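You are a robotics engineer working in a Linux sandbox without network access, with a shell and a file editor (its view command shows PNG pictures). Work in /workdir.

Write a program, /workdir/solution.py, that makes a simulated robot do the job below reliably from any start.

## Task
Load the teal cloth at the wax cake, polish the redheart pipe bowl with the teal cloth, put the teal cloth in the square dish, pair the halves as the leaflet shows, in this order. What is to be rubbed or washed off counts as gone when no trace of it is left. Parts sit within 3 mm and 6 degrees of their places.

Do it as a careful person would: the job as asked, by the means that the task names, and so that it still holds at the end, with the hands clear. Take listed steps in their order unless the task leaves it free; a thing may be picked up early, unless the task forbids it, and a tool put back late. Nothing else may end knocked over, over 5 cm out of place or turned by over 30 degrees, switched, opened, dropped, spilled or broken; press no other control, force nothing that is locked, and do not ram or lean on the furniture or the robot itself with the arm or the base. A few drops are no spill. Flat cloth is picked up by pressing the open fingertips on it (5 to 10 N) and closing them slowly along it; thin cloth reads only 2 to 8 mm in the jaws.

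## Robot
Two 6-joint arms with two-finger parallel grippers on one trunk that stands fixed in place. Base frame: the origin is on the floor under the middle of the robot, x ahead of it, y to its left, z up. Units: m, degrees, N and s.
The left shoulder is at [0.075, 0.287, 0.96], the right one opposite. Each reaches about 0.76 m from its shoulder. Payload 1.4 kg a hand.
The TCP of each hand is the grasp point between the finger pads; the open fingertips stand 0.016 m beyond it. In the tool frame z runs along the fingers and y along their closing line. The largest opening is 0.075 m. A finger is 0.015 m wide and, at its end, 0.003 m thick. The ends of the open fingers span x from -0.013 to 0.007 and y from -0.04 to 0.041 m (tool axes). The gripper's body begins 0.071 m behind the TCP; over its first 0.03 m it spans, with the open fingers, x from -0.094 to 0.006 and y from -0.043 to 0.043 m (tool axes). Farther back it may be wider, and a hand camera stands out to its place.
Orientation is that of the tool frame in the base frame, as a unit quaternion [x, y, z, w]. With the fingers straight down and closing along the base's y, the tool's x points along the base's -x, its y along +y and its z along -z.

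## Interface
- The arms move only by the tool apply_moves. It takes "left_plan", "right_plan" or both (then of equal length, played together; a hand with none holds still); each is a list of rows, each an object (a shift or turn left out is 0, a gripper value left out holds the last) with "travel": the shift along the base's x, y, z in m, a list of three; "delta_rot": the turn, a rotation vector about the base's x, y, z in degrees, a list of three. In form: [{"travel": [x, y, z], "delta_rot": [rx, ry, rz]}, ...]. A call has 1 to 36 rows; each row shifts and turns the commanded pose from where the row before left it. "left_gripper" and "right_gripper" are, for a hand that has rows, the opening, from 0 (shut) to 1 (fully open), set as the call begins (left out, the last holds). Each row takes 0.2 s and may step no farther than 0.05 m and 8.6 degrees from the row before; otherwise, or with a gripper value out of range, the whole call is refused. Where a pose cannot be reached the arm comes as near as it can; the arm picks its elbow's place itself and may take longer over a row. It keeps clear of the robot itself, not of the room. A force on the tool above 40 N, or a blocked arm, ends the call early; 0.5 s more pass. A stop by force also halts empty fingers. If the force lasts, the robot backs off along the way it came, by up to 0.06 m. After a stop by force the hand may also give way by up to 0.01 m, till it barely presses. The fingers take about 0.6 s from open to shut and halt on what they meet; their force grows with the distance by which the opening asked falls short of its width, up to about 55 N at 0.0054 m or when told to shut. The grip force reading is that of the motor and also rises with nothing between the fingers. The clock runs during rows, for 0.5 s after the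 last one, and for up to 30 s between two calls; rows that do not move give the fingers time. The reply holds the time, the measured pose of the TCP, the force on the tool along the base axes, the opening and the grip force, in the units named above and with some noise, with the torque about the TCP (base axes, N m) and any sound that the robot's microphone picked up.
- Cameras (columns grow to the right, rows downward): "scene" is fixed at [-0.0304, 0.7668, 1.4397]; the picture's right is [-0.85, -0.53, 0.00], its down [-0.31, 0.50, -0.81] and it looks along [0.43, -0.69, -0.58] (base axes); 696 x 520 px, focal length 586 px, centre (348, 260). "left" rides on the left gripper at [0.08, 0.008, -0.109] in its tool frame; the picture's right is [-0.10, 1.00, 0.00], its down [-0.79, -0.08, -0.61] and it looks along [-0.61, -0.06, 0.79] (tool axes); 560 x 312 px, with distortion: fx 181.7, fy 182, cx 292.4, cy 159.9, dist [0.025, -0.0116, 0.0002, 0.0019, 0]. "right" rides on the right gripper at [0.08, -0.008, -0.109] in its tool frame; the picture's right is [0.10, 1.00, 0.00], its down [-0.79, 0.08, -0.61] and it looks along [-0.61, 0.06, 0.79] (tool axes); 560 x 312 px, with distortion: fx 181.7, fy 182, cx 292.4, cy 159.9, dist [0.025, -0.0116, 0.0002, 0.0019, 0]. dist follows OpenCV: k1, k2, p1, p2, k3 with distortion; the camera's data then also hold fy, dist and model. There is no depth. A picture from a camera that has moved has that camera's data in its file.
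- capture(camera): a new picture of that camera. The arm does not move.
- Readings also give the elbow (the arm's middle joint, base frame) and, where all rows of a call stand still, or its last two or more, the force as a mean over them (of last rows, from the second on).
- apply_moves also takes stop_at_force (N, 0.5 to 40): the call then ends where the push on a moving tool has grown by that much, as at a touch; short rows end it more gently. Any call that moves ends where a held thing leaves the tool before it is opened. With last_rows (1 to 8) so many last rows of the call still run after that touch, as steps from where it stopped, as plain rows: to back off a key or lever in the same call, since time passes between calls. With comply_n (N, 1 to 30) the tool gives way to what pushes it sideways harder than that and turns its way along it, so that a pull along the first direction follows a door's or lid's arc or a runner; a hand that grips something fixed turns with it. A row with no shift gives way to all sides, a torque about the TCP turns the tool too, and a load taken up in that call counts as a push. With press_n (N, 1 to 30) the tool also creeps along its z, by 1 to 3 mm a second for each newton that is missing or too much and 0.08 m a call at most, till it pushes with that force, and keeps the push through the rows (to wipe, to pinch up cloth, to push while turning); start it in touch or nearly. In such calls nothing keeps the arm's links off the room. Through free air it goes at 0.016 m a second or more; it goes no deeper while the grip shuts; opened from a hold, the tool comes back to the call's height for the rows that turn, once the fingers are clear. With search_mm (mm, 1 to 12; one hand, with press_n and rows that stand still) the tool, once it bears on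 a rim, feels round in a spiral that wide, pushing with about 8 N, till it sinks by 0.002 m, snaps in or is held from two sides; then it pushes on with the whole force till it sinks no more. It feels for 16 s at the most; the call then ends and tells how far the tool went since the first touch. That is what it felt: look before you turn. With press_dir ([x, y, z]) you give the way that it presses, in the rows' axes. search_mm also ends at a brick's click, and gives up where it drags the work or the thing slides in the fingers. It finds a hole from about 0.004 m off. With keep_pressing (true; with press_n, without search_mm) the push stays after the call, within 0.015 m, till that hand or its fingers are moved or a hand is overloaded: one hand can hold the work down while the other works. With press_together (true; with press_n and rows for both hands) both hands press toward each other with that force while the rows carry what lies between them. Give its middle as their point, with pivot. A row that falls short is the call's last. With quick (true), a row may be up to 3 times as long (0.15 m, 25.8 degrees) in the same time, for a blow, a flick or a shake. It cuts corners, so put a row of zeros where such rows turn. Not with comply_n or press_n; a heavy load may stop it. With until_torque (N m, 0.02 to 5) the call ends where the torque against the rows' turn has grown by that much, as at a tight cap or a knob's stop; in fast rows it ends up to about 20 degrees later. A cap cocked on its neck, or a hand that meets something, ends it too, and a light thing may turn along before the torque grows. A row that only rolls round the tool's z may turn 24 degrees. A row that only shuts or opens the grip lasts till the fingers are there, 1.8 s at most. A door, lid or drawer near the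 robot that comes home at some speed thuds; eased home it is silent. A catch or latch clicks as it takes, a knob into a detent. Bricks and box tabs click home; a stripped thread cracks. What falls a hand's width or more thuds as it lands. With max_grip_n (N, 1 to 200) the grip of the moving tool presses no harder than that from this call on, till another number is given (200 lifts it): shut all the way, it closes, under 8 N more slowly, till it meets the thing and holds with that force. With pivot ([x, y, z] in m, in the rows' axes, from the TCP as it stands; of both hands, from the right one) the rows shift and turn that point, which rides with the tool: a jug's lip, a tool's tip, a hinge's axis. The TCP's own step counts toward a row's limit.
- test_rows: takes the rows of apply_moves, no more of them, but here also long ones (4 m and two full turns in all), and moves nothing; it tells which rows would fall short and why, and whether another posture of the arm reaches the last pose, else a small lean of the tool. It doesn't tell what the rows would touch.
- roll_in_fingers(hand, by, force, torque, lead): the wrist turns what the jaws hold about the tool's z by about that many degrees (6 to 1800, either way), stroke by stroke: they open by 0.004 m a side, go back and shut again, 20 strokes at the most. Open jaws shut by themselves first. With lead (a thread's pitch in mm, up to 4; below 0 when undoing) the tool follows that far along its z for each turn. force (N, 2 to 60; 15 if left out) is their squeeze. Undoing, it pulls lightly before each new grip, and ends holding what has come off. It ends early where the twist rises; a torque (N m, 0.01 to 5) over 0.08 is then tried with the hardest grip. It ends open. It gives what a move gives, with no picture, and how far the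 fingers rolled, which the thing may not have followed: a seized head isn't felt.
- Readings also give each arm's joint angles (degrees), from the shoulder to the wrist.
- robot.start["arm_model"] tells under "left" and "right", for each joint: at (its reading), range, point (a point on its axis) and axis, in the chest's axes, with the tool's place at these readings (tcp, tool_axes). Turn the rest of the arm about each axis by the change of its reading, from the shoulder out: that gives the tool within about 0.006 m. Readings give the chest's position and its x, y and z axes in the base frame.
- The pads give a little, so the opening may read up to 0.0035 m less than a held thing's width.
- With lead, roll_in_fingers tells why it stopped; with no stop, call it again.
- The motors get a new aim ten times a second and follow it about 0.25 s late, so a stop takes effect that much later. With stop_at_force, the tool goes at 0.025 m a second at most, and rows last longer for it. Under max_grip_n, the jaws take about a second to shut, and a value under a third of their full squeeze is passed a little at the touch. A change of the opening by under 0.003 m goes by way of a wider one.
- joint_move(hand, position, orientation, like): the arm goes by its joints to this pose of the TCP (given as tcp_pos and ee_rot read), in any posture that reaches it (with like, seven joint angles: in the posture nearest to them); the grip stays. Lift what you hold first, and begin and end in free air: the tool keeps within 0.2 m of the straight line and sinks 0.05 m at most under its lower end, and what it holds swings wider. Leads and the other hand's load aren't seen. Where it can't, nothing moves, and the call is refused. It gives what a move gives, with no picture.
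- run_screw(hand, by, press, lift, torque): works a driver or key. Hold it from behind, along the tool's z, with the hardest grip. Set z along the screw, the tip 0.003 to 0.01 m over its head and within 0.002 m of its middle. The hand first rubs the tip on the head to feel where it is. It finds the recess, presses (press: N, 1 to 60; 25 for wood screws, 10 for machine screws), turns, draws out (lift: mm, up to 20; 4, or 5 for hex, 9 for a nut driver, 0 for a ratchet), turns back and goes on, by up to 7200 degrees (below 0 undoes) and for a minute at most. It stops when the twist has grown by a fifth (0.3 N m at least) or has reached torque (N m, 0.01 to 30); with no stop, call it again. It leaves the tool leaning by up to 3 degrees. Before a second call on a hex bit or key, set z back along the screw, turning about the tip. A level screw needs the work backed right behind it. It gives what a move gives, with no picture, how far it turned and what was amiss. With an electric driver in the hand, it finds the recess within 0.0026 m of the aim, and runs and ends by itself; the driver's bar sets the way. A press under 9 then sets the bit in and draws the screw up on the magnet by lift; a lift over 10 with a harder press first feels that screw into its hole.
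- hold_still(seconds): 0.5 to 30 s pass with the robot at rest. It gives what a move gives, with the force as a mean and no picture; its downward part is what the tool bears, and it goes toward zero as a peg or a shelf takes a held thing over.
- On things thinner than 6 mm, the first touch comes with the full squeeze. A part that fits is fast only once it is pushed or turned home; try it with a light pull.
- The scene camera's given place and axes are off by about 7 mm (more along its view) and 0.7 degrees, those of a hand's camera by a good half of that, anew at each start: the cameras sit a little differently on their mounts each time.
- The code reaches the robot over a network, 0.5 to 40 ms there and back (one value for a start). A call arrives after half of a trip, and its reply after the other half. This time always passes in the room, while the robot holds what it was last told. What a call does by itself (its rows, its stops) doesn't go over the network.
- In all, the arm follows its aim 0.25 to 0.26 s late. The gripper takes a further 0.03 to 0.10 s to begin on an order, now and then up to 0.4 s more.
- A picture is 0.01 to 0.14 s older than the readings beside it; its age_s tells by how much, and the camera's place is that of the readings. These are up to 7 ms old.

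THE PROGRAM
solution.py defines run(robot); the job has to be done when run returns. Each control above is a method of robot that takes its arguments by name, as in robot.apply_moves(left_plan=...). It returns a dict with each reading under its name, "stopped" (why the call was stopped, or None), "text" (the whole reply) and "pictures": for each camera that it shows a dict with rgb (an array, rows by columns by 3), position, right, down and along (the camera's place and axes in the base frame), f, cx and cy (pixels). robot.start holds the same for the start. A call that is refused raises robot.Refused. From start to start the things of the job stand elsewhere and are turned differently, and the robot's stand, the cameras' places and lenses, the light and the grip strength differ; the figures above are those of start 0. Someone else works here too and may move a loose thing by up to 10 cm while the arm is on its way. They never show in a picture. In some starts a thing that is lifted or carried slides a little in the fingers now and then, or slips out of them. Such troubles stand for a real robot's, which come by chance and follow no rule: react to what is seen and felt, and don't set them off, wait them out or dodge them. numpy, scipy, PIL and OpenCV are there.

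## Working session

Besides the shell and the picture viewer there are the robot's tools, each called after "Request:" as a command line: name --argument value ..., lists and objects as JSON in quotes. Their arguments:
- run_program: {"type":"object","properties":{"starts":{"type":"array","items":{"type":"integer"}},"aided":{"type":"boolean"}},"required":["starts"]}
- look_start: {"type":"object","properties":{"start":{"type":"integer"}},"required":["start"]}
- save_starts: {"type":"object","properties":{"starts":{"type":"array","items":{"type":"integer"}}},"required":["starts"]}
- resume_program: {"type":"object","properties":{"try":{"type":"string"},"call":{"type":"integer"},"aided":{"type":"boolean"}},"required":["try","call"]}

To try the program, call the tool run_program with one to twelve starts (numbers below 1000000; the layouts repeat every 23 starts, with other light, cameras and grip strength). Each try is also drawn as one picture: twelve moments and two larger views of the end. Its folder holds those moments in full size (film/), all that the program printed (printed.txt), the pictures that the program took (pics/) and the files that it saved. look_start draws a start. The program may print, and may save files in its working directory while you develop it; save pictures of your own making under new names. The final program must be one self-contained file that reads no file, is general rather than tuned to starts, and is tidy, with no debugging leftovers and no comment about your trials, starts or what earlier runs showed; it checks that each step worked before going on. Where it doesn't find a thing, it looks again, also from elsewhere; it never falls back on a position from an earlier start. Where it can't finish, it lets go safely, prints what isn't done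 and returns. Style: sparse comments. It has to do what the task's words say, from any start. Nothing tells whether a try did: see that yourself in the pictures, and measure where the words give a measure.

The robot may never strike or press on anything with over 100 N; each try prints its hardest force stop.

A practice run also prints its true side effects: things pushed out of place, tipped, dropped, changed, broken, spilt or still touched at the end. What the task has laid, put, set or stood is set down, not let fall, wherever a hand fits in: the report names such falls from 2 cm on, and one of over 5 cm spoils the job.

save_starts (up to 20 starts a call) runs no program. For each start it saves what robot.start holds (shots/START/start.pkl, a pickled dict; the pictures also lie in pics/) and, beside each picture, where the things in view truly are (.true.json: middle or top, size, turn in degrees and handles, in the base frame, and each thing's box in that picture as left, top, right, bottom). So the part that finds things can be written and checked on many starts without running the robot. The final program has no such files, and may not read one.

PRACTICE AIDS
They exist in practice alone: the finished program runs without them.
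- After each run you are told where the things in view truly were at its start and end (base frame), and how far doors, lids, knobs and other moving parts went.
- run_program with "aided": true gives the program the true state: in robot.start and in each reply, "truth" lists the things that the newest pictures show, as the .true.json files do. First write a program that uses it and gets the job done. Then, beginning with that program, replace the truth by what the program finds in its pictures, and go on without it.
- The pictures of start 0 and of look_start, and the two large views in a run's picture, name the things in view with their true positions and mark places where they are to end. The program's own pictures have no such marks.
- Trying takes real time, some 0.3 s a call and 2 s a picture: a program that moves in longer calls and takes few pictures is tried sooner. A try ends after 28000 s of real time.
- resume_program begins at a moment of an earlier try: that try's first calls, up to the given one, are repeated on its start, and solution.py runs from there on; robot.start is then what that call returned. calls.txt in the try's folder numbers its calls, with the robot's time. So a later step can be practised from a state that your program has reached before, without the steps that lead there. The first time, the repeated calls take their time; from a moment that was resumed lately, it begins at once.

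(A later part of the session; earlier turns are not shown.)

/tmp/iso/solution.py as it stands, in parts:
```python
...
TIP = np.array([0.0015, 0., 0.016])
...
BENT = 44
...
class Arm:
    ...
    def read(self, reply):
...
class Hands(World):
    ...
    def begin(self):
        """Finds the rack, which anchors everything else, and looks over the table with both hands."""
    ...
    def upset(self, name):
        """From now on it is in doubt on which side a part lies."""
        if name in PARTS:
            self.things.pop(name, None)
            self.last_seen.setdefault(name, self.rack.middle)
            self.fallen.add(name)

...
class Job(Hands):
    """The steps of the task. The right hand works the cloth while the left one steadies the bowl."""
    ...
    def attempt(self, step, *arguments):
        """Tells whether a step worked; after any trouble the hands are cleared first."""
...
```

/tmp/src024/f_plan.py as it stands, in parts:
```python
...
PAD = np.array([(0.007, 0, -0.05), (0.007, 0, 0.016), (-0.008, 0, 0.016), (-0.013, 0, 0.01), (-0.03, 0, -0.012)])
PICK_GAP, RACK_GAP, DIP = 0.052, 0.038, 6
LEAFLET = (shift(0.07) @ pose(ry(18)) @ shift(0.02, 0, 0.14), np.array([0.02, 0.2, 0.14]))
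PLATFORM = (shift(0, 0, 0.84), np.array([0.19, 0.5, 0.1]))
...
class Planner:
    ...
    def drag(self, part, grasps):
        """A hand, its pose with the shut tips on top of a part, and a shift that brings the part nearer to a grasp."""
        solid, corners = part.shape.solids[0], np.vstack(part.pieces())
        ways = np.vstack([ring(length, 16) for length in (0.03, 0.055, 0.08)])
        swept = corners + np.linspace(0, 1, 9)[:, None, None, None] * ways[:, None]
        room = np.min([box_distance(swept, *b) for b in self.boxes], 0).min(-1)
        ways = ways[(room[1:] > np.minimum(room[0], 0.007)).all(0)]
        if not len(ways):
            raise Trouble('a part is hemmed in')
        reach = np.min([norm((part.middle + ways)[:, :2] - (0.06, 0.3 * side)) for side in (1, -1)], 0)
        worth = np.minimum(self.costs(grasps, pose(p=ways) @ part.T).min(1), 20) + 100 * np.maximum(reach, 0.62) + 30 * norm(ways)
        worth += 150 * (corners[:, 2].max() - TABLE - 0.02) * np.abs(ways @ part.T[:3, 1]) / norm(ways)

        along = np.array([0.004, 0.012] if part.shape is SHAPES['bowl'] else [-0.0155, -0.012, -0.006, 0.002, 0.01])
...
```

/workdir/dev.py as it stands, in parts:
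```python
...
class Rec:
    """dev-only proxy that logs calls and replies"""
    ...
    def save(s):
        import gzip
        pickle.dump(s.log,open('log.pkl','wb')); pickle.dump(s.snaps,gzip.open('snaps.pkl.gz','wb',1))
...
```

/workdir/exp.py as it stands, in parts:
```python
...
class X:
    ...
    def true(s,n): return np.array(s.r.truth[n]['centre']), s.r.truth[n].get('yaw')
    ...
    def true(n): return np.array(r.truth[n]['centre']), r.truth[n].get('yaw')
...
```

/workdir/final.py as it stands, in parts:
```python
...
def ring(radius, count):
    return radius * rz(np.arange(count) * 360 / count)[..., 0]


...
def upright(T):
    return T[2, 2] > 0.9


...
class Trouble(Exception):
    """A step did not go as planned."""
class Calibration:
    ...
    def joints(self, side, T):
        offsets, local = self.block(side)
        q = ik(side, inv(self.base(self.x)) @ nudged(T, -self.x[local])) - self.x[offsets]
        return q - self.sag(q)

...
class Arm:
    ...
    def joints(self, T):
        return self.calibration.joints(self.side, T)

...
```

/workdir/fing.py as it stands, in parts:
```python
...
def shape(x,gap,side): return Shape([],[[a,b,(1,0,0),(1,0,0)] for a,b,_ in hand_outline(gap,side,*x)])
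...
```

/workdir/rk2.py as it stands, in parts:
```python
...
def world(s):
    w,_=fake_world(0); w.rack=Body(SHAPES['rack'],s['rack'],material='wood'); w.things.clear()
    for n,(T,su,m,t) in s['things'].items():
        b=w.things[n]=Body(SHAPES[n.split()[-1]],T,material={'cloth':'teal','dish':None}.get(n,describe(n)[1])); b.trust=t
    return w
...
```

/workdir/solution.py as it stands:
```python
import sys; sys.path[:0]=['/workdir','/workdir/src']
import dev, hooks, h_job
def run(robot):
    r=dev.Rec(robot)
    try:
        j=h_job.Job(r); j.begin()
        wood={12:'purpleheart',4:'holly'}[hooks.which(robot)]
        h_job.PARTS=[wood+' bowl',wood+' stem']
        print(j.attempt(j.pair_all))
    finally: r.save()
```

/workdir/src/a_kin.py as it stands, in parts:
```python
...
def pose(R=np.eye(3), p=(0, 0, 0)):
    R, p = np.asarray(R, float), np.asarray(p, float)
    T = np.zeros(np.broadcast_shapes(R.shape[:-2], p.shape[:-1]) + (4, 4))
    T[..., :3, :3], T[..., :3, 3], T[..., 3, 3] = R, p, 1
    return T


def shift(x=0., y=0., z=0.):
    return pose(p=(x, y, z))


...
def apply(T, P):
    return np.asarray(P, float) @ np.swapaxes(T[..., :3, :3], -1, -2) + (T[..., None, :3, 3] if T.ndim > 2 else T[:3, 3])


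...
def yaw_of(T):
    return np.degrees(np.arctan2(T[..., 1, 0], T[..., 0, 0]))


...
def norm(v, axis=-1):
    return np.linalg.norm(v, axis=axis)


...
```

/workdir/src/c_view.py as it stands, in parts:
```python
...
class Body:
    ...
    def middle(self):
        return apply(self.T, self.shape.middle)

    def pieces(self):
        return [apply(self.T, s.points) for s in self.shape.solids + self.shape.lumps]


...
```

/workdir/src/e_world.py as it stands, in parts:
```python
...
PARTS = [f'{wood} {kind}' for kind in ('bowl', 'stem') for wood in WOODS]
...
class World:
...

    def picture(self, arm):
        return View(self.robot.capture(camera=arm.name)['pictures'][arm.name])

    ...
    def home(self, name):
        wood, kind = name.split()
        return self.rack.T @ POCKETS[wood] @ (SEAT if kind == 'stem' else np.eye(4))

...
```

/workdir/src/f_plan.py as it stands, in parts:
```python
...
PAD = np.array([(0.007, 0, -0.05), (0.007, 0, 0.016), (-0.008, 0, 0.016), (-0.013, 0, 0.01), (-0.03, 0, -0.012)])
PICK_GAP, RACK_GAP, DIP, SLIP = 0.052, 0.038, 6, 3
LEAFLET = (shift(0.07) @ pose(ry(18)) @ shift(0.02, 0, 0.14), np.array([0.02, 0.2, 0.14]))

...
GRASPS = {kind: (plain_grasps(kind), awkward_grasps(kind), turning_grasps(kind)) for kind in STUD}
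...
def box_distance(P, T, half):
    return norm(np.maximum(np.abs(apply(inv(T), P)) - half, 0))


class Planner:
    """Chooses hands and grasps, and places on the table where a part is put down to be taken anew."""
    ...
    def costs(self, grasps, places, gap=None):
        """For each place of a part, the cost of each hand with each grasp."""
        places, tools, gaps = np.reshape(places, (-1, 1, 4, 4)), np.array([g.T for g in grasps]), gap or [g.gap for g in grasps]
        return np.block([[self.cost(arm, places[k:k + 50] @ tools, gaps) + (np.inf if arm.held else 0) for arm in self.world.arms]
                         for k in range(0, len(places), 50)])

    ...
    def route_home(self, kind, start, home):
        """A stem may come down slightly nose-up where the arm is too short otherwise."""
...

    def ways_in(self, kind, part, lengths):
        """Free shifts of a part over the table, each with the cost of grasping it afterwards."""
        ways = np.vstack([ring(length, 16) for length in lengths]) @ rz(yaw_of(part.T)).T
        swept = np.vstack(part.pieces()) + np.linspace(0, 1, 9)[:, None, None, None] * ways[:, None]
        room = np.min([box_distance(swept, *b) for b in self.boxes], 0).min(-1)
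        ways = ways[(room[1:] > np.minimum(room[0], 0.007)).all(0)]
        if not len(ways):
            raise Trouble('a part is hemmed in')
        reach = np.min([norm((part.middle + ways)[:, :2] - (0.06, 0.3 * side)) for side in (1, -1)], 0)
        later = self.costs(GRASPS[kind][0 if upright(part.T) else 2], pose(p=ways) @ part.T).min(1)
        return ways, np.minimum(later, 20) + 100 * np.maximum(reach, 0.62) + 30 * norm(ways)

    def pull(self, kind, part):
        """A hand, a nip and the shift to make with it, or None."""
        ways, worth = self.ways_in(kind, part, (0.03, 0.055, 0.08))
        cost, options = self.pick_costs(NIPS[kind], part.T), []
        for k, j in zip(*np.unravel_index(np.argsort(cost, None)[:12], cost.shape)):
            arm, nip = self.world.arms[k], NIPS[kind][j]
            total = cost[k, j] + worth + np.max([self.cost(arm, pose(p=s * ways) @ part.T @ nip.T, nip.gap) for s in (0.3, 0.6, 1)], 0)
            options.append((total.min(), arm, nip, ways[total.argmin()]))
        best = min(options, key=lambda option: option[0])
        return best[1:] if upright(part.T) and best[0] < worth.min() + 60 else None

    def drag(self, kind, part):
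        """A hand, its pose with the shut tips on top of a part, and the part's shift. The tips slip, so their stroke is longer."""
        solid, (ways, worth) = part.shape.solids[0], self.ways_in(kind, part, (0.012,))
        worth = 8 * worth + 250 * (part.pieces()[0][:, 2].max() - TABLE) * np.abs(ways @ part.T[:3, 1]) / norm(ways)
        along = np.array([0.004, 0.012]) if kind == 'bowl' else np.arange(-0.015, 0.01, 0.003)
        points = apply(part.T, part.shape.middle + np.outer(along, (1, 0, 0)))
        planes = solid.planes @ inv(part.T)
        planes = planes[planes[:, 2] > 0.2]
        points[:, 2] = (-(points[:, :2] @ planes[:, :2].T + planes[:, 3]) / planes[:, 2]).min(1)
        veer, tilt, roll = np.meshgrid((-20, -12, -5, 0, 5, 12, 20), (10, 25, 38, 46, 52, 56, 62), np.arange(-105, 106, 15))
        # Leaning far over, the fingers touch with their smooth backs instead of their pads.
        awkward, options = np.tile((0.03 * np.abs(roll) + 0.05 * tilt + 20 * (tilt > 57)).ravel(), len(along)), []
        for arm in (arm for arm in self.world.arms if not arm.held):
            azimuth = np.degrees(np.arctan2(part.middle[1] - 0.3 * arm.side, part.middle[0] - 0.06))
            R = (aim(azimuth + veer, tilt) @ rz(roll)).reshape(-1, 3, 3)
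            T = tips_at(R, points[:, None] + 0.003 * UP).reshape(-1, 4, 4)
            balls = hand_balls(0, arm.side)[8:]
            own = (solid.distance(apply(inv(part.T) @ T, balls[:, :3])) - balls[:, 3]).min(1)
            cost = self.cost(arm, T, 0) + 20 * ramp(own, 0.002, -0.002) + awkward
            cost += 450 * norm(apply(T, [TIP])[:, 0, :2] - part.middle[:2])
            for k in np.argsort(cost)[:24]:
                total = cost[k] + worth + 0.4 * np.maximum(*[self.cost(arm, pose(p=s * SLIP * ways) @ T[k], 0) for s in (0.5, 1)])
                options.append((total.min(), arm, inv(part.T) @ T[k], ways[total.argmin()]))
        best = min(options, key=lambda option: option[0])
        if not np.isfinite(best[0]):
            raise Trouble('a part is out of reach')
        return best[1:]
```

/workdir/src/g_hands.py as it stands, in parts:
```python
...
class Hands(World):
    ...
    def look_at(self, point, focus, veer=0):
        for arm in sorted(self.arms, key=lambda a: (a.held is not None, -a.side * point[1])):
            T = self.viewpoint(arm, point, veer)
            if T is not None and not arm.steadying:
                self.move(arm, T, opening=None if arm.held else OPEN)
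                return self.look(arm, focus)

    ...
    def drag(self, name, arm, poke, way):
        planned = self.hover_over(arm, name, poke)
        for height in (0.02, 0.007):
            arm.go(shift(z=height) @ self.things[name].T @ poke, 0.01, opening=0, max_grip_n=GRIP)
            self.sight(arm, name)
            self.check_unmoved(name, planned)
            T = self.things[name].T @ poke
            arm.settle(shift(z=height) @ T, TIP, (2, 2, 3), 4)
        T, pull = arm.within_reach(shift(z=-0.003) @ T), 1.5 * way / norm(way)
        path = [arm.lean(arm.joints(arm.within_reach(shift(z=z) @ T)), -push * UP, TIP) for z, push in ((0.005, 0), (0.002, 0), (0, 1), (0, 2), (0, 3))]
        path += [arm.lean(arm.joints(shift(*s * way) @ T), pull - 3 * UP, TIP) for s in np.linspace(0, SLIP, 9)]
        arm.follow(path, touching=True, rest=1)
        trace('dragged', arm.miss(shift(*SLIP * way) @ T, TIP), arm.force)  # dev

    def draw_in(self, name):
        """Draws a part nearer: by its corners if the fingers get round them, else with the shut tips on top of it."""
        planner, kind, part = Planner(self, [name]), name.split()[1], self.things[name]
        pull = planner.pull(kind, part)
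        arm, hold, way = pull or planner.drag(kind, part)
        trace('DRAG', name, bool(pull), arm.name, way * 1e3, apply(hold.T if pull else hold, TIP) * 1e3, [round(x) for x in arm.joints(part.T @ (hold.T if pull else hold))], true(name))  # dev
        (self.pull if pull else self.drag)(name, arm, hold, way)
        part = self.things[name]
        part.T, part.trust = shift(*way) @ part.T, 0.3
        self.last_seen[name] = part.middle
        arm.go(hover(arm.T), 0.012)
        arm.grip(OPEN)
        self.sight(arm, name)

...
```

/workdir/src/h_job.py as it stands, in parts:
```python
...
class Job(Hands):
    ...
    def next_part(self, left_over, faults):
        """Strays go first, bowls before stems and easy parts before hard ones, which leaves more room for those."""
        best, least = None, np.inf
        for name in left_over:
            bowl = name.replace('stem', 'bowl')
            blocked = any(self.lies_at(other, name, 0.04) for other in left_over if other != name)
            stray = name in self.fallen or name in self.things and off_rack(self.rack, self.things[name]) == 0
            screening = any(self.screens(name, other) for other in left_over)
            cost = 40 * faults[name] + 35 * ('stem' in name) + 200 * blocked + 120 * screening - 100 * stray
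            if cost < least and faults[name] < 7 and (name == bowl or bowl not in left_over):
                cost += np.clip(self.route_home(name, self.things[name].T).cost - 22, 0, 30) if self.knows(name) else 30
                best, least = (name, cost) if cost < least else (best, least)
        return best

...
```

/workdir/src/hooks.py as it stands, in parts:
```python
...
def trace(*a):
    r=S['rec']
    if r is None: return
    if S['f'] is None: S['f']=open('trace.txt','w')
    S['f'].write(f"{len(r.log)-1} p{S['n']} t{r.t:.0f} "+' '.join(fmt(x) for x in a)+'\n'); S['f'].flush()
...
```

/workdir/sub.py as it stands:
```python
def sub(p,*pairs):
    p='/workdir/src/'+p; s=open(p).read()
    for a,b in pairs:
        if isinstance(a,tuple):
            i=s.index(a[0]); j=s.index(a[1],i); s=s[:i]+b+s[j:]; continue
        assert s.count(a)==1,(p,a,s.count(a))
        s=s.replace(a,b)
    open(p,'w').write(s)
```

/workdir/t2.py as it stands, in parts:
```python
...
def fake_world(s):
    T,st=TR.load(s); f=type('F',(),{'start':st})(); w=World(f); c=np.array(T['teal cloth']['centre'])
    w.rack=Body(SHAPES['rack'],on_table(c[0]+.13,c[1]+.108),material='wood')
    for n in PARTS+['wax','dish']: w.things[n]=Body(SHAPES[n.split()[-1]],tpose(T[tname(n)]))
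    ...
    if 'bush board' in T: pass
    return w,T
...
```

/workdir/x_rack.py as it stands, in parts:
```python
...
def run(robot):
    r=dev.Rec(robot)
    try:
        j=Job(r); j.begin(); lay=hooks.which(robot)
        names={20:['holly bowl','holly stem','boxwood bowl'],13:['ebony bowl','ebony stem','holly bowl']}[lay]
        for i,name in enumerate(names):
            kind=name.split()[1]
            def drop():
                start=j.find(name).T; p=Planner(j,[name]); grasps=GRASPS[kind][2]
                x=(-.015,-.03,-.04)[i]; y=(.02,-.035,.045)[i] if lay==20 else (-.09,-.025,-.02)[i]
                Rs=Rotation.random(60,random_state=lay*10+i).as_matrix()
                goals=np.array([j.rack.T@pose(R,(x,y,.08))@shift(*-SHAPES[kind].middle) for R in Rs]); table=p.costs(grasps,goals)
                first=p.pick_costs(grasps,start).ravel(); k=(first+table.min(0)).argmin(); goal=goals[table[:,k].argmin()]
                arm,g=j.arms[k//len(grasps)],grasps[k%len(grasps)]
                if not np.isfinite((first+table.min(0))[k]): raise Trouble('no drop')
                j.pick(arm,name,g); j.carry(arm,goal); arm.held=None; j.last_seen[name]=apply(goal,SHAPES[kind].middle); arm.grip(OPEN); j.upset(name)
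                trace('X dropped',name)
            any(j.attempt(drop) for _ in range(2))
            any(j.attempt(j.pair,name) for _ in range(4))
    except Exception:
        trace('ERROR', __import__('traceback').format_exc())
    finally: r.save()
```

```bash
cd /workdir && cp old/final037.py solution.py; for s in 104 81 35 12; do echo == $s; grep -a "DRAG\|TROUBLE\|recognise\|nipped\|LEG purpleheart stem right.*tilt.*gap" runs/039_start$s/trace.txt | grep -av " inf tilt" | sed 's/purpleheart stem//; s/ t[0-9]* / /; s/ right / /' | cut -c1-130 | head -$([ $s = 81 ] && echo 12 || echo 17); done
```

```text
== 104
79 p33 DRAG  False [-11.1 -4.6 0.0] [-14.0 0.0 14.5] [23, 86, 37, 0, -4, -91] TRUE [102.0, -144.0, 5.0] -2.0 15
97 p38 DRAG  False [-10.7 -5.4 0.0] [-11.0 0.0 15.3] [24, 85, 38, 0, -5, -91] TRUE [99.0, -142.0, 5.0] 4.0 15
178 p68 TROUBLE the  was not found
198 p77 recognise  0.02 [718.3 5.0 761.8] [-0.9 -0.1 -0.3] 29.36 TRUE [62.0, -143.0, 11.0] 177.0 180
216 p84 recognise  0.02 [718.4 3.9 761.1] [-1.0 -0.0 -0.3] 7.45 TRUE [62.0, -143.0, 11.0] 177.0 180
259 p100 TROUBLE the  was not found
281 p110 recognise  0.05 [710.5 12.9 747.2] [0.2 -0.1 -1.0] 99.09 TRUE [62.0, -143.0, 11.0] 177.0 180
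298 p117 recognise  0.06 [710.8 13.4 750.6] [0.4 -0.1 -0.9] 97.24 TRUE [62.0, -143.0, 11.0] 177.0 180
342 p133 TROUBLE the  was not found
364 p143 recognise  0.07 [720.6 -4.2 748.4] [0.0 -0.1 1.0] 101.08 TRUE [62.0, -143.0, 11.0] 177.0 180
381 p150 recognise  0.02 [724.1 12.8 758.1] [-0.0 0.8 0.6] 136.52 TRUE [62.0, -143.0, 11.0] 177.0 180
424 p166 TROUBLE the  was not found
446 p176 recognise  0.03 [719.9 5.4 755.5] [0.1 -1.0 -0.1] 100.55 TRUE [62.0, -143.0, 11.0] 177.0 180
464 p183 recognise  0.07 [710.6 13.4 751.0] [0.4 -0.1 -0.9] 96.36 TRUE [62.0, -143.0, 11.0] 177.0 180
508 p199 TROUBLE the  was not found
530 p209 recognise  0.03 [719.1 5.7 756.4] [-0.1 1.0 0.2] 114.20 TRUE [62.0, -143.0, 11.0] 177.0 180
548 p216 recognise  0.04 [714.1 12.3 763.3] [-0.1 0.9 0.3] 116.75 TRUE [62.0, -143.0, 11.0] 177.0 180
== 81
84 p35 DRAG  False [-11.1 -4.5 0.0] [-14.0 0.0 14.5] [23, 86, 36, 0, -4, -91] TRUE [102.0, -144.0, 5.0] -2.0 15
96 p39 DRAG  False [-11.5 -3.3 0.0] [-7.9 -0.0 16.2] [23, 86, 36, 2, -5, -91] TRUE [96.0, -149.0, 5.0] -7.0 15
107 p43 DRAG  False [-11.9 -1.1 0.0] [-8.0 0.0 16.2] [24, 91, 26, 7, -13, -96] TRUE [110.0, -164.0, 5.0] -42.0 15
120 p47 DRAG  False [-12.0 -0.9 0.0] [-8.0 0.0 16.2] [24, 91, 25, 8, -12, -96] TRUE [110.0, -164.0, 5.0] -42.0 15
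132 p51 DRAG  False [-12.0 -1.0 0.0] [-8.0 0.0 16.2] [24, 91, 24, 9, -12, -96] TRUE [110.0, -164.0, 5.0] -42.0 15
143 p55 DRAG  False [-12.0 -0.9 0.0] [-8.0 0.0 16.2] [24, 91, 25, 9, -12, -96] TRUE [110.0, -164.0, 5.0] -42.0 15
156 p59 DRAG  False [-12.0 -0.8 0.0] [-5.0 0.0 17.0] [23, 91, 24, 9, -12, -96] TRUE [109.0, -165.0, 5.0] -43.0 15
167 p63 DRAG  False [-12.0 -0.7 0.0] [-8.0 0.0 16.2] [24, 90, 27, 7, -12, -96] TRUE [110.0, -165.0, 5.0] -43.0 15
178 p67 DRAG  False [-12.0 -0.9 0.0] [-8.0 0.0 16.2] [24, 91, 26, 8, -12, -96] TRUE [110.0, -166.0, 5.0] -42.0 15
189 p71 TROUBLE the  did not get to its place
191 p71 DRAG  False [-12.0 -1.0 0.0] [-8.0 0.0 16.2] [23, 91, 25, 8, -12, -96] TRUE [111.0, -166.0, 5.0] -42.0 15
201 p75 DRAG  False [-12.0 -1.0 0.0] [-8.0 0.0 16.2] [23, 91, 26, 8, -12, -96] TRUE [111.0, -167.0, 5.0] -41.0 15
== 35
79 p33 DRAG  False [-11.1 -4.6 0.0] [-11.0 0.0 15.3] [23, 87, 35, 2, -4, -90] TRUE [102.0, -144.0, 5.0] -2.0 15
98 p38 DRAG  False [-11.0 -4.8 0.0] [-1.9 0.0 17.8] [23, 84, 39, 0, -4, -90] TRUE [88.0, -143.0, 5.0] 5.0 15
109 p42 DRAG  False [-7.8 -9.1 0.0] [-2.0 -0.0 17.8] [22, 82, 43, -2, 1, -87] TRUE [80.0, -143.0, 5.0] 10.0 15
136 p52 DRAG  False left [-0.7 12.0 0.0] [-2.0 0.0 17.8] [-21, 80, 35, 10, -4, 14] TRUE [76.0, -133.0, 5.0] 26.0 15
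139 p53 TROUBLE the  is not where it was
142 p54 DRAG  False left [-0.8 12.0 0.0] [4.0 0.0 19.5] [-23, 80, 36, 10, 5, 21] TRUE [76.0, -133.0, 5.0] 26.0 15
144 p55 TROUBLE the  is not where it was
157 p61 recognise  0.26 [719.6 23.9 751.7] [0.3 0.4 -0.9] 137.66 TRUE [76.0, -133.0, 5.0] 26.0 15
171 p67 recognise  0.13 [715.0 18.4 746.0] [0.0 0.0 1.0] 26.42 TRUE [76.0, -133.0, 5.0] 26.0 15
190 p74 recognise  0.13 [715.3 18.9 745.7] [0.0 0.0 1.0] 25.25 TRUE [76.0, -133.0, 5.0] 26.0 15
234 p90 TROUBLE the  was not found
246 p96 recognise  0.17 [722.6 17.3 750.2] [0.2 0.3 -0.9] 122.02 TRUE [76.0, -133.0, 5.0] 26.0 15
260 p102 recognise  0.14 [714.9 18.6 745.9] [0.0 0.0 1.0] 25.17 TRUE [76.0, -133.0, 5.0] 26.0 15
279 p109 recognise  0.14 [715.1 18.7 746.3] [0.0 0.0 1.0] 24.76 TRUE [76.0, -133.0, 5.0] 26.0 15
326 p127 recognise  0.23 [715.0 18.9 746.8] [-0.0 0.0 1.0] 24.34 TRUE [76.0, -133.0, 5.0] 26.0 15
326 p127 TROUBLE the  was not found
338 p133 recognise  0.24 [716.6 25.5 752.6] [0.0 -0.4 0.9] 132.99 TRUE [76.0, -133.0, 5.0] 26.0 15
== 12
81 p34 DRAG  False [-11.2 -4.4 0.0] [-14.0 0.0 14.5] [23, 87, 36, 1, -5, -91] TRUE [102.0, -144.0, 5.0] -2.0 15
101 p40 DRAG  True left [2.8 -29.9 0.0] [6.0 6.7 17.2] [-25, 76, 44, 4, 2, 3] TRUE [70.0, -147.0, 11.0] -171.0 180
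104 p41 TROUBLE the  is not where it was
110 p44 DRAG  True left [7.5 29.0 0.0] [-1.5 7.0 17.2] [-28, 83, 30, 13, 14, 12] TRUE [70.0, -147.0, 11.0] -171.0 180
112 p45 TROUBLE the  is not where it was
136 p55 recognise  0.49 [713.4 1.2 748.0] [0.3 -0.0 -1.0] -169.65 TRUE [70.0, -147.0, 11.0] -171.0 180
155 p62 recognise  0.50 [713.4 1.5 747.9] [0.3 -0.0 -1.0] -170.06 TRUE [70.0, -147.0, 11.0] -171.0 180
196 p77 TROUBLE the  was not found
219 p87 recognise  0.50 [713.0 1.7 748.4] [0.3 -0.0 -1.0] -169.14 TRUE [70.0, -147.0, 11.0] -171.0 180
238 p94 recognise  0.50 [713.5 1.6 748.1] [0.3 -0.0 -1.0] -169.77 TRUE [70.0, -147.0, 11.0] -171.0 180
252 p99 recognise  0.52 [713.0 1.4 748.4] [0.3 -0.0 -1.0] -170.81 TRUE [70.0, -147.0, 11.0] -171.0 180
252 p99 DRAG  False [1.9 -11.8 0.0] [0.8 -0.0 -2.9] [22, 82, 43, -1, 5, -69] TRUE [70.0, -147.0, 11.0] -171.0 180
265 p104 DRAG  False [-2.1 -11.8 0.0] [0.8 0.0 -2.9] [23, 78, 51, -5, -5, -76] TRUE [70.0, -154.0, 11.0] -167.0 180
286 p112 recognise  0.68 [711.2 -37.7 756.1] [0.1 1.0 0.1] -172.75 TRUE [67.0, -190.0, 16.0] 173.0 88
286 p112 DRAG  False [-10.5 -5.9 0.0] [0.2 15.9 8.0] [23, 74, 49, 1, 2, 3] TRUE [67.0, -190.0, 16.0] 173.0 88
288 p113 TROUBLE the  is not where it was
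302 p118 recognise  0.67 [711.7 -37.4 755.9] [0.1 1.0 0.2] -170.61 TRUE [67.0, -190.0, 16.0] 173.0 88
```

```bash
cd /workdir && grep -a " X " runs/023_start*/trace.txt | cut -d' ' -f5- | awk '$4==0' | cut -c1-120 | head -14; cp old/src037/h_job.py src/h_job.py; python - <<'EOF'
from sub import sub
sub('f_plan.py',
("PICK_GAP, RACK_GAP, DIP, SLIP = 0.052, 0.038, 6, 3\n","PICK_GAP, RACK_GAP, DIP = 0.052, 0.038, 6\n"),
("""    def ways_in(self, kind, part, lengths):
        \"\"\"Free shifts of a part over the table, each with the cost of grasping it afterwards.\"\"\"
        ways = np.vstack([ring(length, 16) for length in lengths]) @ rz(yaw_of(part.T)).T
        swept = np.vstack(part.pieces()) + np.linspace(0, 1, 9)[:, None, None, None] * ways[:, None]
        room = np.min([box_distance(swept, *b) for b in self.boxes], 0).min(-1)
        ways = ways[(room[1:] > np.minimum(room[0], 0.007)).all(0)]
        if not len(ways):
            raise Trouble('a part is hemmed in')
        reach = np.min([norm((part.middle + ways)[:, :2] - (0.06, 0.3 * side)) for side in (1, -1)], 0)
        later = self.costs(GRASPS[kind][0 if upright(part.T) else 2], pose(p=ways) @ part.T).min(1)
        return ways, np.minimum(later, 20) + 100 * np.maximum(reach, 0.62) + 30 * norm(ways)
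""","""    def after(self, kind, part, ways):
        \"\"\"For each shift of a part over the table, the cost of getting at it afterwards.\"\"\"
        swept = np.vstack(part.pieces()) + np.linspace(0, 1, 9)[:, None, None, None] * ways[:, None]
        room = np.min([box_distance(swept, *b) for b in self.boxes], 0).min(-1)
        reach = np.min([norm((part.middle + ways)[:, :2] - (0.06, 0.3 * side)) for side in (1, -1)], 0)
        later = self.costs(GRASPS[kind][0 if upright(part.T) else 2], pose(p=ways) @ part.T).min(1)
        cost = np.minimum(later, 20) + 100 * np.maximum(reach, 0.62) + 40 * self.world.behind_rack(part.middle + ways)
        return np.where((room[1:] > np.minimum(room[0], 0.007)).all(0), cost, np.inf)
"""),
("""        ways, worth = self.ways_in(kind, part, (0.03, 0.055, 0.08))
""","""        ways = np.vstack([ring(length, 16) for length in (0.03, 0.055, 0.08)])
        worth = self.after(kind, part, ways) + 30 * norm(ways)
"""),
("""        \"\"\"A hand, its pose with the shut tips on top of a part, and the part's shift. The tips slip, so their stroke is longer.\"\"\"
        solid, (ways, worth) = part.shape.solids[0], self.ways_in(kind, part, (0.012,))
        worth = 8 * worth + 250 * (part.pieces()[0][:, 2].max() - TABLE) * np.abs(ways @ part.T[:3, 1]) / norm(ways)
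        along = np.array([0.004, 0.012]) if kind == 'bowl' else np.arange(-0.015, 0.01, 0.003)
        points = apply(part.T, part.shape.middle + np.outer(along, (1, 0, 0)))
        planes = solid.planes @ inv(part.T)
        planes = planes[planes[:, 2] > 0.2]
""","""        \"\"\"A hand, its pose with the shut tips on top of a part, and the stroke to make with it.

        The tips grip no better than the table does, so a part follows fully only up the slope of its top. Straight down the
        slope it is rocked a little way along as they pass over its edge.
        \"\"\"
        solid = part.shape.solids[0]
        planes = solid.planes @ inv(part.T)
        planes = planes[planes[:, 2] > 0.2]
        rise = -planes[planes[:, 2].argmax(), :3] * (1, 1, 0)
        ways = ring(0.04, 20) @ rz(np.degrees(np.arctan2(rise[1], rise[0]))).T
        slope = ways @ rise / 0.04
        share = np.select([slope > 0.06, slope < -0.24, norm(rise) < 0.12], [1, 0.2, 0.4], 0)
        worth = 8 * self.after(kind, part, share[:, None] * ways) + np.where(share > 0, 0, np.inf)
        worth += 150 * max(part.pieces()[0][:, 2].max() - TABLE - 0.02, 0) * np.abs(ways @ part.T[:3, 1]) / norm(ways)
        along = np.array([0.004, 0.012]) if kind == 'bowl' else np.arange(-0.012, 0.01, 0.003)
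        points = apply(part.T, part.shape.middle + np.outer(along, (1, 0, 0)))
"""),
("pose(p=s * SLIP * ways)","pose(p=s * ways)"))
sub('g_hands.py',("np.linspace(0, SLIP, 9)","np.linspace(0, 1, 9)"),("shift(*SLIP * way)","shift(*way)"),
("""        for arm in sorted(self.arms, key=lambda a: (a.held is not None, -a.side * point[1])):
""","""        across = point[1] - self.rack.middle[1] * (self.behind_rack(point) > 0)
        for arm in sorted(self.arms, key=lambda a: (a.held is not None, -a.side * across)):
"""))
sub('e_world.py',("""    def picture(self, arm):""","""    def behind_rack(self, P):
        \"\"\"How far points lie in from the open table, where the rack's rail hides them.\"\"\"
        x, y, _ = apply(inv(self.rack.T), P).T
        return (x > 0.03) * np.maximum(0.195 - np.abs(y), 0)

    def picture(self, arm):"""))
sub('h_job.py',("faults[name] < 7","faults[name] < 10"))
EOF
cat > t3.py <<'EOF'
from top import *
G12=[p for p in PARTS if p not in ('purpleheart stem',)]
cases=[(12,'purpleheart stem',G12,d,0) for d in ((0,0,0),(.006,0,0),(.012,-.038,0),(.004,-.038,0),(-.005,-.04,0),(-.015,-.04,0),(.008,-.02,-40),(.031,-.027,-39),(-.026,.011,28))]
cases+=[(12,'purpleheart stem',G12,d,r) for d,r in (((-.035,0,180),1),((-.022,-.04,180),1),((-.03,-.045,180),2))]
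cases+=[(11,'boxwood bowl',PARTS[1:5],(d,0,a),0) for d in (.03,) for a in (0,90,180)]
for s,n,gone,d,r in cases:
    w,T=fake_world(s); kind=n.split()[1]
    for g in gone: w.things[g].T=w.home(g)
    w.things[n].T=shift(d[0],d[1])@w.things[n].T@pose(rz(d[2]))@RESTS[kind][r]; part=w.things[n]
    t=time.time(); p=Planner(w,[n]); pull=p.pull(kind,part)
    print(s,r,(part.middle[:2]*1e3).round(),round(yaw_of(part.T)),'route %.0f'%Planner(w,[n,n.replace('stem','bowl')]).route_home(kind,part.T,w.home(n)).cost,'pull',pull and (pull[2]*1e3).round(),end=' ')
    try: arm,poke,way=p.drag(kind,part)
    except Trouble as e: print(e); continue
    G=part.T@poke; q=arm.joints(G)
    print(arm.name,'way',round(np.degrees(np.arctan2(*way[1::-1]))),'q',q.round(),'tilt',np.degrees(np.arccos(-G[2,2])).round(),'tip',(apply(poke,TIP)*1e3).round(),f'{time.time()-t:.1f}s')
EOF
python t3.py
```

```text
57 20 10 0 -13,-0,16 p 0,0 /15 | 3,-1,16 p 15,-2 /15 | [15.4 -1.5 0.0] 20.00
60 30 10 0 -10,2,15 p 0,0 /15 | 8,-0,20 p 0,0 /15 | [0.0 0.0 0.0] 24.00
56 35 13 0 -11,0,15 p -1,0 /15 | 3,-1,16 p 13,-1 /15 | [12.6 -1.2 -0.1] 24.00
57 90 14 0 -14,-2,13 p 0,0 /15 | -1,-2,14 p 13,0 /15 | [12.5 0.1 -0.0] 29.00
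62 75 16 0 -14,0,14 p 0,0 /15 | -4,-2,14 p 10,-3 /15 | [10.1 -2.6 -0.0] 31.00
57 60 14 0 -13,0,14 p 1,0 /15 | -0,-2,14 p 13,-2 /15 | [12.8 -2.0 -0.0] 31.00
57 -50 14 0 -15,0,15 p 1,-1 /15 | -1,-2,15 p 14,-3 /15 | [14.4 -3.5 -0.0] 34.00
57 -20 10 0 -13,4,16 p 0,0 /15 | 1,7,16 p 13,3 /15 | [12.9 2.8 0.0] -20.00
60 -30 10 0 -12,-1,19 p 0,0 /15 | 2,-1,18 p 6,0 /15 | [6.3 0.1 -0.0] -19.00
60 -30 35 0 -13,2,16 p 0,0 /15 | 5,3,20 p 0,0 /15 | [0.0 0.0 0.0] -14.00
57 -90 14 0 -16,-1,13 p 0,0 /15 | -1,0,14 p 14,1 /15 | [13.6 0.7 -0.0] -21.00
62 -75 16 0 -12,1,15 p 1,0 /15 | 4,3,19 p 1,0 /15 | [0.9 0.4 0.0] -24.00
57 -75 14 0 -13,0,14 p 1,0 /15 | 1,1,15 p 13,1 /15 | [12.6 1.4 0.1] -26.00
62 -90 14 0 -13,0,13 p 0,0 /15 | 3,2,18 p 1,0 /15 | [0.9 0.4 0.0] -26.00
12 0 [738.  16.] -2 route inf pull None right way -164 q [  22.   90.   29.    5.   -2. -106.] tilt 56.0 tip [-2. -0. 18.] 0.4s
12 0 [744.  16.] -2 route inf pull None right way -164 q [  22.   90.   29.    5.   -2. -106.] tilt 56.0 tip [-8. -0. 16.] 0.3s
12 0 [750. -22.] -2 route inf pull None right way -164 q [ 21.  86.  35.   5.  17. 102.] tilt 56.0 tip [-5.  0. 17.] 0.3s
12 0 [742. -22.] -2 route inf pull None right way -164 q [ 21.  83.  40.   2.  17. 102.] tilt 56.0 tip [-2.  0. 18.] 0.4s
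12 0 [733. -24.] -2 route inf pull None right way -164 q [ 21.  81.  41.   6.  -8. -97.] tilt 52.0 tip [-2.  0. 18.] 0.4s
12 0 [723. -24.] -2 route inf pull None right way -164 q [22. 78. 46.  1. 17. 72.] tilt 56.0 tip [-2.  0. 18.] 0.4s
12 0 [746.  -4.] -42 route inf pull None right way -114 q [  20.   89.   31.    4.   -2. -106.] tilt 56.0 tip [-2. -0. 18.] 0.3s
12 0 [769. -11.] -41 route inf pull None right way -113 q [  22.   94.   25.   -2.  -11. -111.] tilt 62.0 tip [-11.  -0.  15.] 0.3s
12 0 [712.  27.] 26 route inf pull None right way -136 q [ 19.  89.  30.   6.  16. -94.] tilt 56.0 tip [-5. -0. 17.] 0.5s
12 1 [703.  16.] -75 route inf pull None right way -93 q [ 22.  79.  47.  -2.   4. -73.] tilt 56.0 tip [ 1. -0. -3.] 2.8s
12 1 [716. -24.] -75 route inf pull None right way -147 q [ 22.  76.  51.  -3.  -9. -66.] tilt 56.0 tip [ 1. -0. -3.] 2.7s
12 2 [708. -29.] -133 route inf pull None right way -164 q [23. 74. 46.  3. -0. -0.] tilt 56.0 tip [  0. -16.   8.] 2.7s
11 0 [803. 238.] 22 route inf pull None left way -176 q [ -2.  88.  30.   5.   2. 106.] tilt 56.0 tip [ 4.  0. 31.] 0.3s
11 0 [803. 238.] 112 route inf pull None left way -140 q [-1. 87. 30.  7.  1. 91.] tilt 56.0 tip [ 4. -0. 31.] 0.3s
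11 0 [803. 238.] -158 route inf pull None left way -176 q [-4. 83. 37.  4.  9. 96.] tilt 56.0 tip [ 4.  0. 31.] 0.3s
```

```bash
cd /workdir && cat > t13.py <<'EOF'
from top import *
w,T=fake_world(12); n='purpleheart stem'
for g in PARTS:
    if g!=n: w.things[g].T=w.home(g)
part=w.things[n]; p=Planner(w,[n]); solid=part.shape.solids[0]
planes=solid.planes@inv(part.T); planes=planes[planes[:,2]>.2]; print(planes.round(2))
rise = -planes[planes[:, 2].argmax(), :3] * (1, 1, 0)
ways = ring(0.04, 20) @ rz(np.degrees(np.arctan2(rise[1], rise[0]))).T
print(np.degrees(np.arctan2(ways[:,1],ways[:,0])).round(), (ways@rise/.04).round(2), p.after('stem',part,ways).round(1),p.after('stem',part,.2*ways).round(1),w.behind_rack(part.middle+ways).round(3),sep='\n')
EOF
python t13.py
```

```text
[[-0.26  0.01  0.96 -0.53]
 [ 0.96 -0.03  0.26 -0.93]]
[  -2.   16.   34.   52.   70.   88.  106.  124.  142.  160.  178. -164. -146. -128. -110.  -92.  -74.  -56.  -38.  -20.]
[ 0.26  0.25  0.21  0.16  0.08  0.   -0.08 -0.16 -0.21 -0.25 -0.26 -0.25 -0.21 -0.16 -0.08 -0.    0.08  0.16  0.21  0.25]
[99.1 99.  98.6 97.8 96.8 95.7 94.5 93.4 92.5  inf  inf  inf 91.9 91.9 92.4 93.4 94.6 96.1 97.6 98.9]
[96.1 96.1 96.  95.9 95.7 95.4 95.2 95.  94.8 94.7 94.7 94.7 94.8 94.9 95.1 95.4 95.6 95.8 96.  96.1]
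[0.05 0.06 0.07 0.08 0.09 0.09 0.09 0.08 0.08 0.07 0.05 0.04 0.03 0.02 0.01 0.01 0.01 0.02 0.03 0.04]
```

```bash
cd /workdir && python - <<'EOF'
from sub import sub
sub('f_plan.py',("+ 40 * self.world.behind_rack","+ 90 * self.world.behind_rack"),
("""            cost += 450 * norm(apply(T, [TIP])[:, 0, :2] - part.middle[:2])
""","""            cost += 450 * norm(apply(T, [TIP])[:, 0, :2] - part.middle[:2]) + 0.7 * np.maximum(BENT - 8 - np.nan_to_num(arm.joints(T)[:, 2]), 0)
"""))
sub('e_world.py',("np.maximum(0.195 - np.abs(y), 0)","np.maximum(0.183 - np.abs(y), 0)"))
EOF
python t3.py | head -12
cat > x_far3.py <<'EOF'
import sys; sys.path[:0]=['/workdir','/workdir/src']
import dev, hooks, h_job
class Enough(Exception): pass
def run(robot):
    r=dev.Rec(robot)
    try:
        j=h_job.Job(r); j.begin(); name='purpleheart stem'; t0=r.t
        for n in ('redheart stem',):
            pass
        def pick(arm,n,grasp):
            h_job.Job.pick(j,arm,n,grasp); hooks.trace('PICKED',hooks.true(name))
            if n not in j.fallen: raise Enough
        j.pick=pick
        look=j.look
        def timed(*a):
            if r.t>t0+330: raise Enough
            return look(*a)
        j.look=timed
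        for k in range(1,8):
            if j.attempt(j.pair,name): break
            if k%2==0 and name in j.things: j.upset(name)
    except Enough: hooks.trace('END',hooks.true(name))
    finally: r.save()
EOF
cp x_far3.py solution.py
```

```text
12 0 [738.  16.] -2 route inf pull None right way -74 q [  22.   86.   36.    1.   -2. -106.] tilt 56.0 tip [-8. -0. 16.] 0.4s
12 0 [744.  16.] -2 route inf pull None right way -74 q [  22.   87.   36.    1.   -2. -106.] tilt 56.0 tip [-14.   0.  15.] 0.4s
12 0 [750. -22.] -2 route inf pull None right way -164 q [ 21.  86.  35.   5.  17. 102.] tilt 56.0 tip [-5.  0. 17.] 0.3s
12 0 [742. -22.] -2 route inf pull None right way -164 q [ 21.  83.  40.   2.  17. 102.] tilt 56.0 tip [-2.  0. 18.] 0.3s
12 0 [733. -24.] -2 route inf pull None right way -164 q [ 21.  81.  41.   6.  -8. -97.] tilt 52.0 tip [-2.  0. 18.] 0.4s
12 0 [723. -24.] -2 route inf pull None right way -164 q [22. 78. 46.  1. 17. 72.] tilt 56.0 tip [-2.  0. 18.] 0.5s
12 0 [746.  -4.] -42 route inf pull None right way -114 q [  22.   87.   35.    2.   -9. -111.] tilt 56.0 tip [-2. -0. 18.] 0.4s
12 0 [769. -11.] -41 route inf pull None right way -113 q [  22.   94.   25.   -2.  -11. -111.] tilt 62.0 tip [-11.  -0.  15.] 0.3s
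12 0 [712.  27.] 26 route inf pull None right way -136 q [ 21.  85.  37.   2.   9. -84.] tilt 56.0 tip [-5. -0. 17.] 0.5s
12 1 [703.  16.] -75 route inf pull None right way -93 q [ 22.  79.  47.  -2.   4. -73.] tilt 56.0 tip [ 1. -0. -3.] 2.6s
12 1 [716. -24.] -75 route inf pull None right way -147 q [ 22.  76.  51.  -3.  -9. -66.] tilt 56.0 tip [ 1. -0. -3.] 2.4s
12 2 [708. -29.] -133 route inf pull None right way -164 q [23. 74. 46.  3. -0. -0.] tilt 56.0 tip [  0. -16.   8.] 2.5s
```

```bash
cd /workdir && python - <<'EOF'
s=open('x_far3.py').read()
s=s.replace("""; t0=r.t
        for n in ('redheart stem',):
            pass
""","""
        for n in ('redheart bowl','redheart stem'):
            any(j.attempt(j.pair,n) for _ in range(3))
        t0=r.t
""")
open('x_far3.py','w').write(s)
EOF
cp x_far3.py solution.py; cat solution.py | sed -n 5,12p
```

```text
    r=dev.Rec(robot)
    try:
        j=h_job.Job(r); j.begin(); name='purpleheart stem'
        for n in ('redheart bowl','redheart stem'):
            any(j.attempt(j.pair,n) for _ in range(3))
        t0=r.t
        def pick(arm,n,grasp):
            h_job.Job.pick(j,arm,n,grasp); hooks.trace('PICKED',hooks.true(name))
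```

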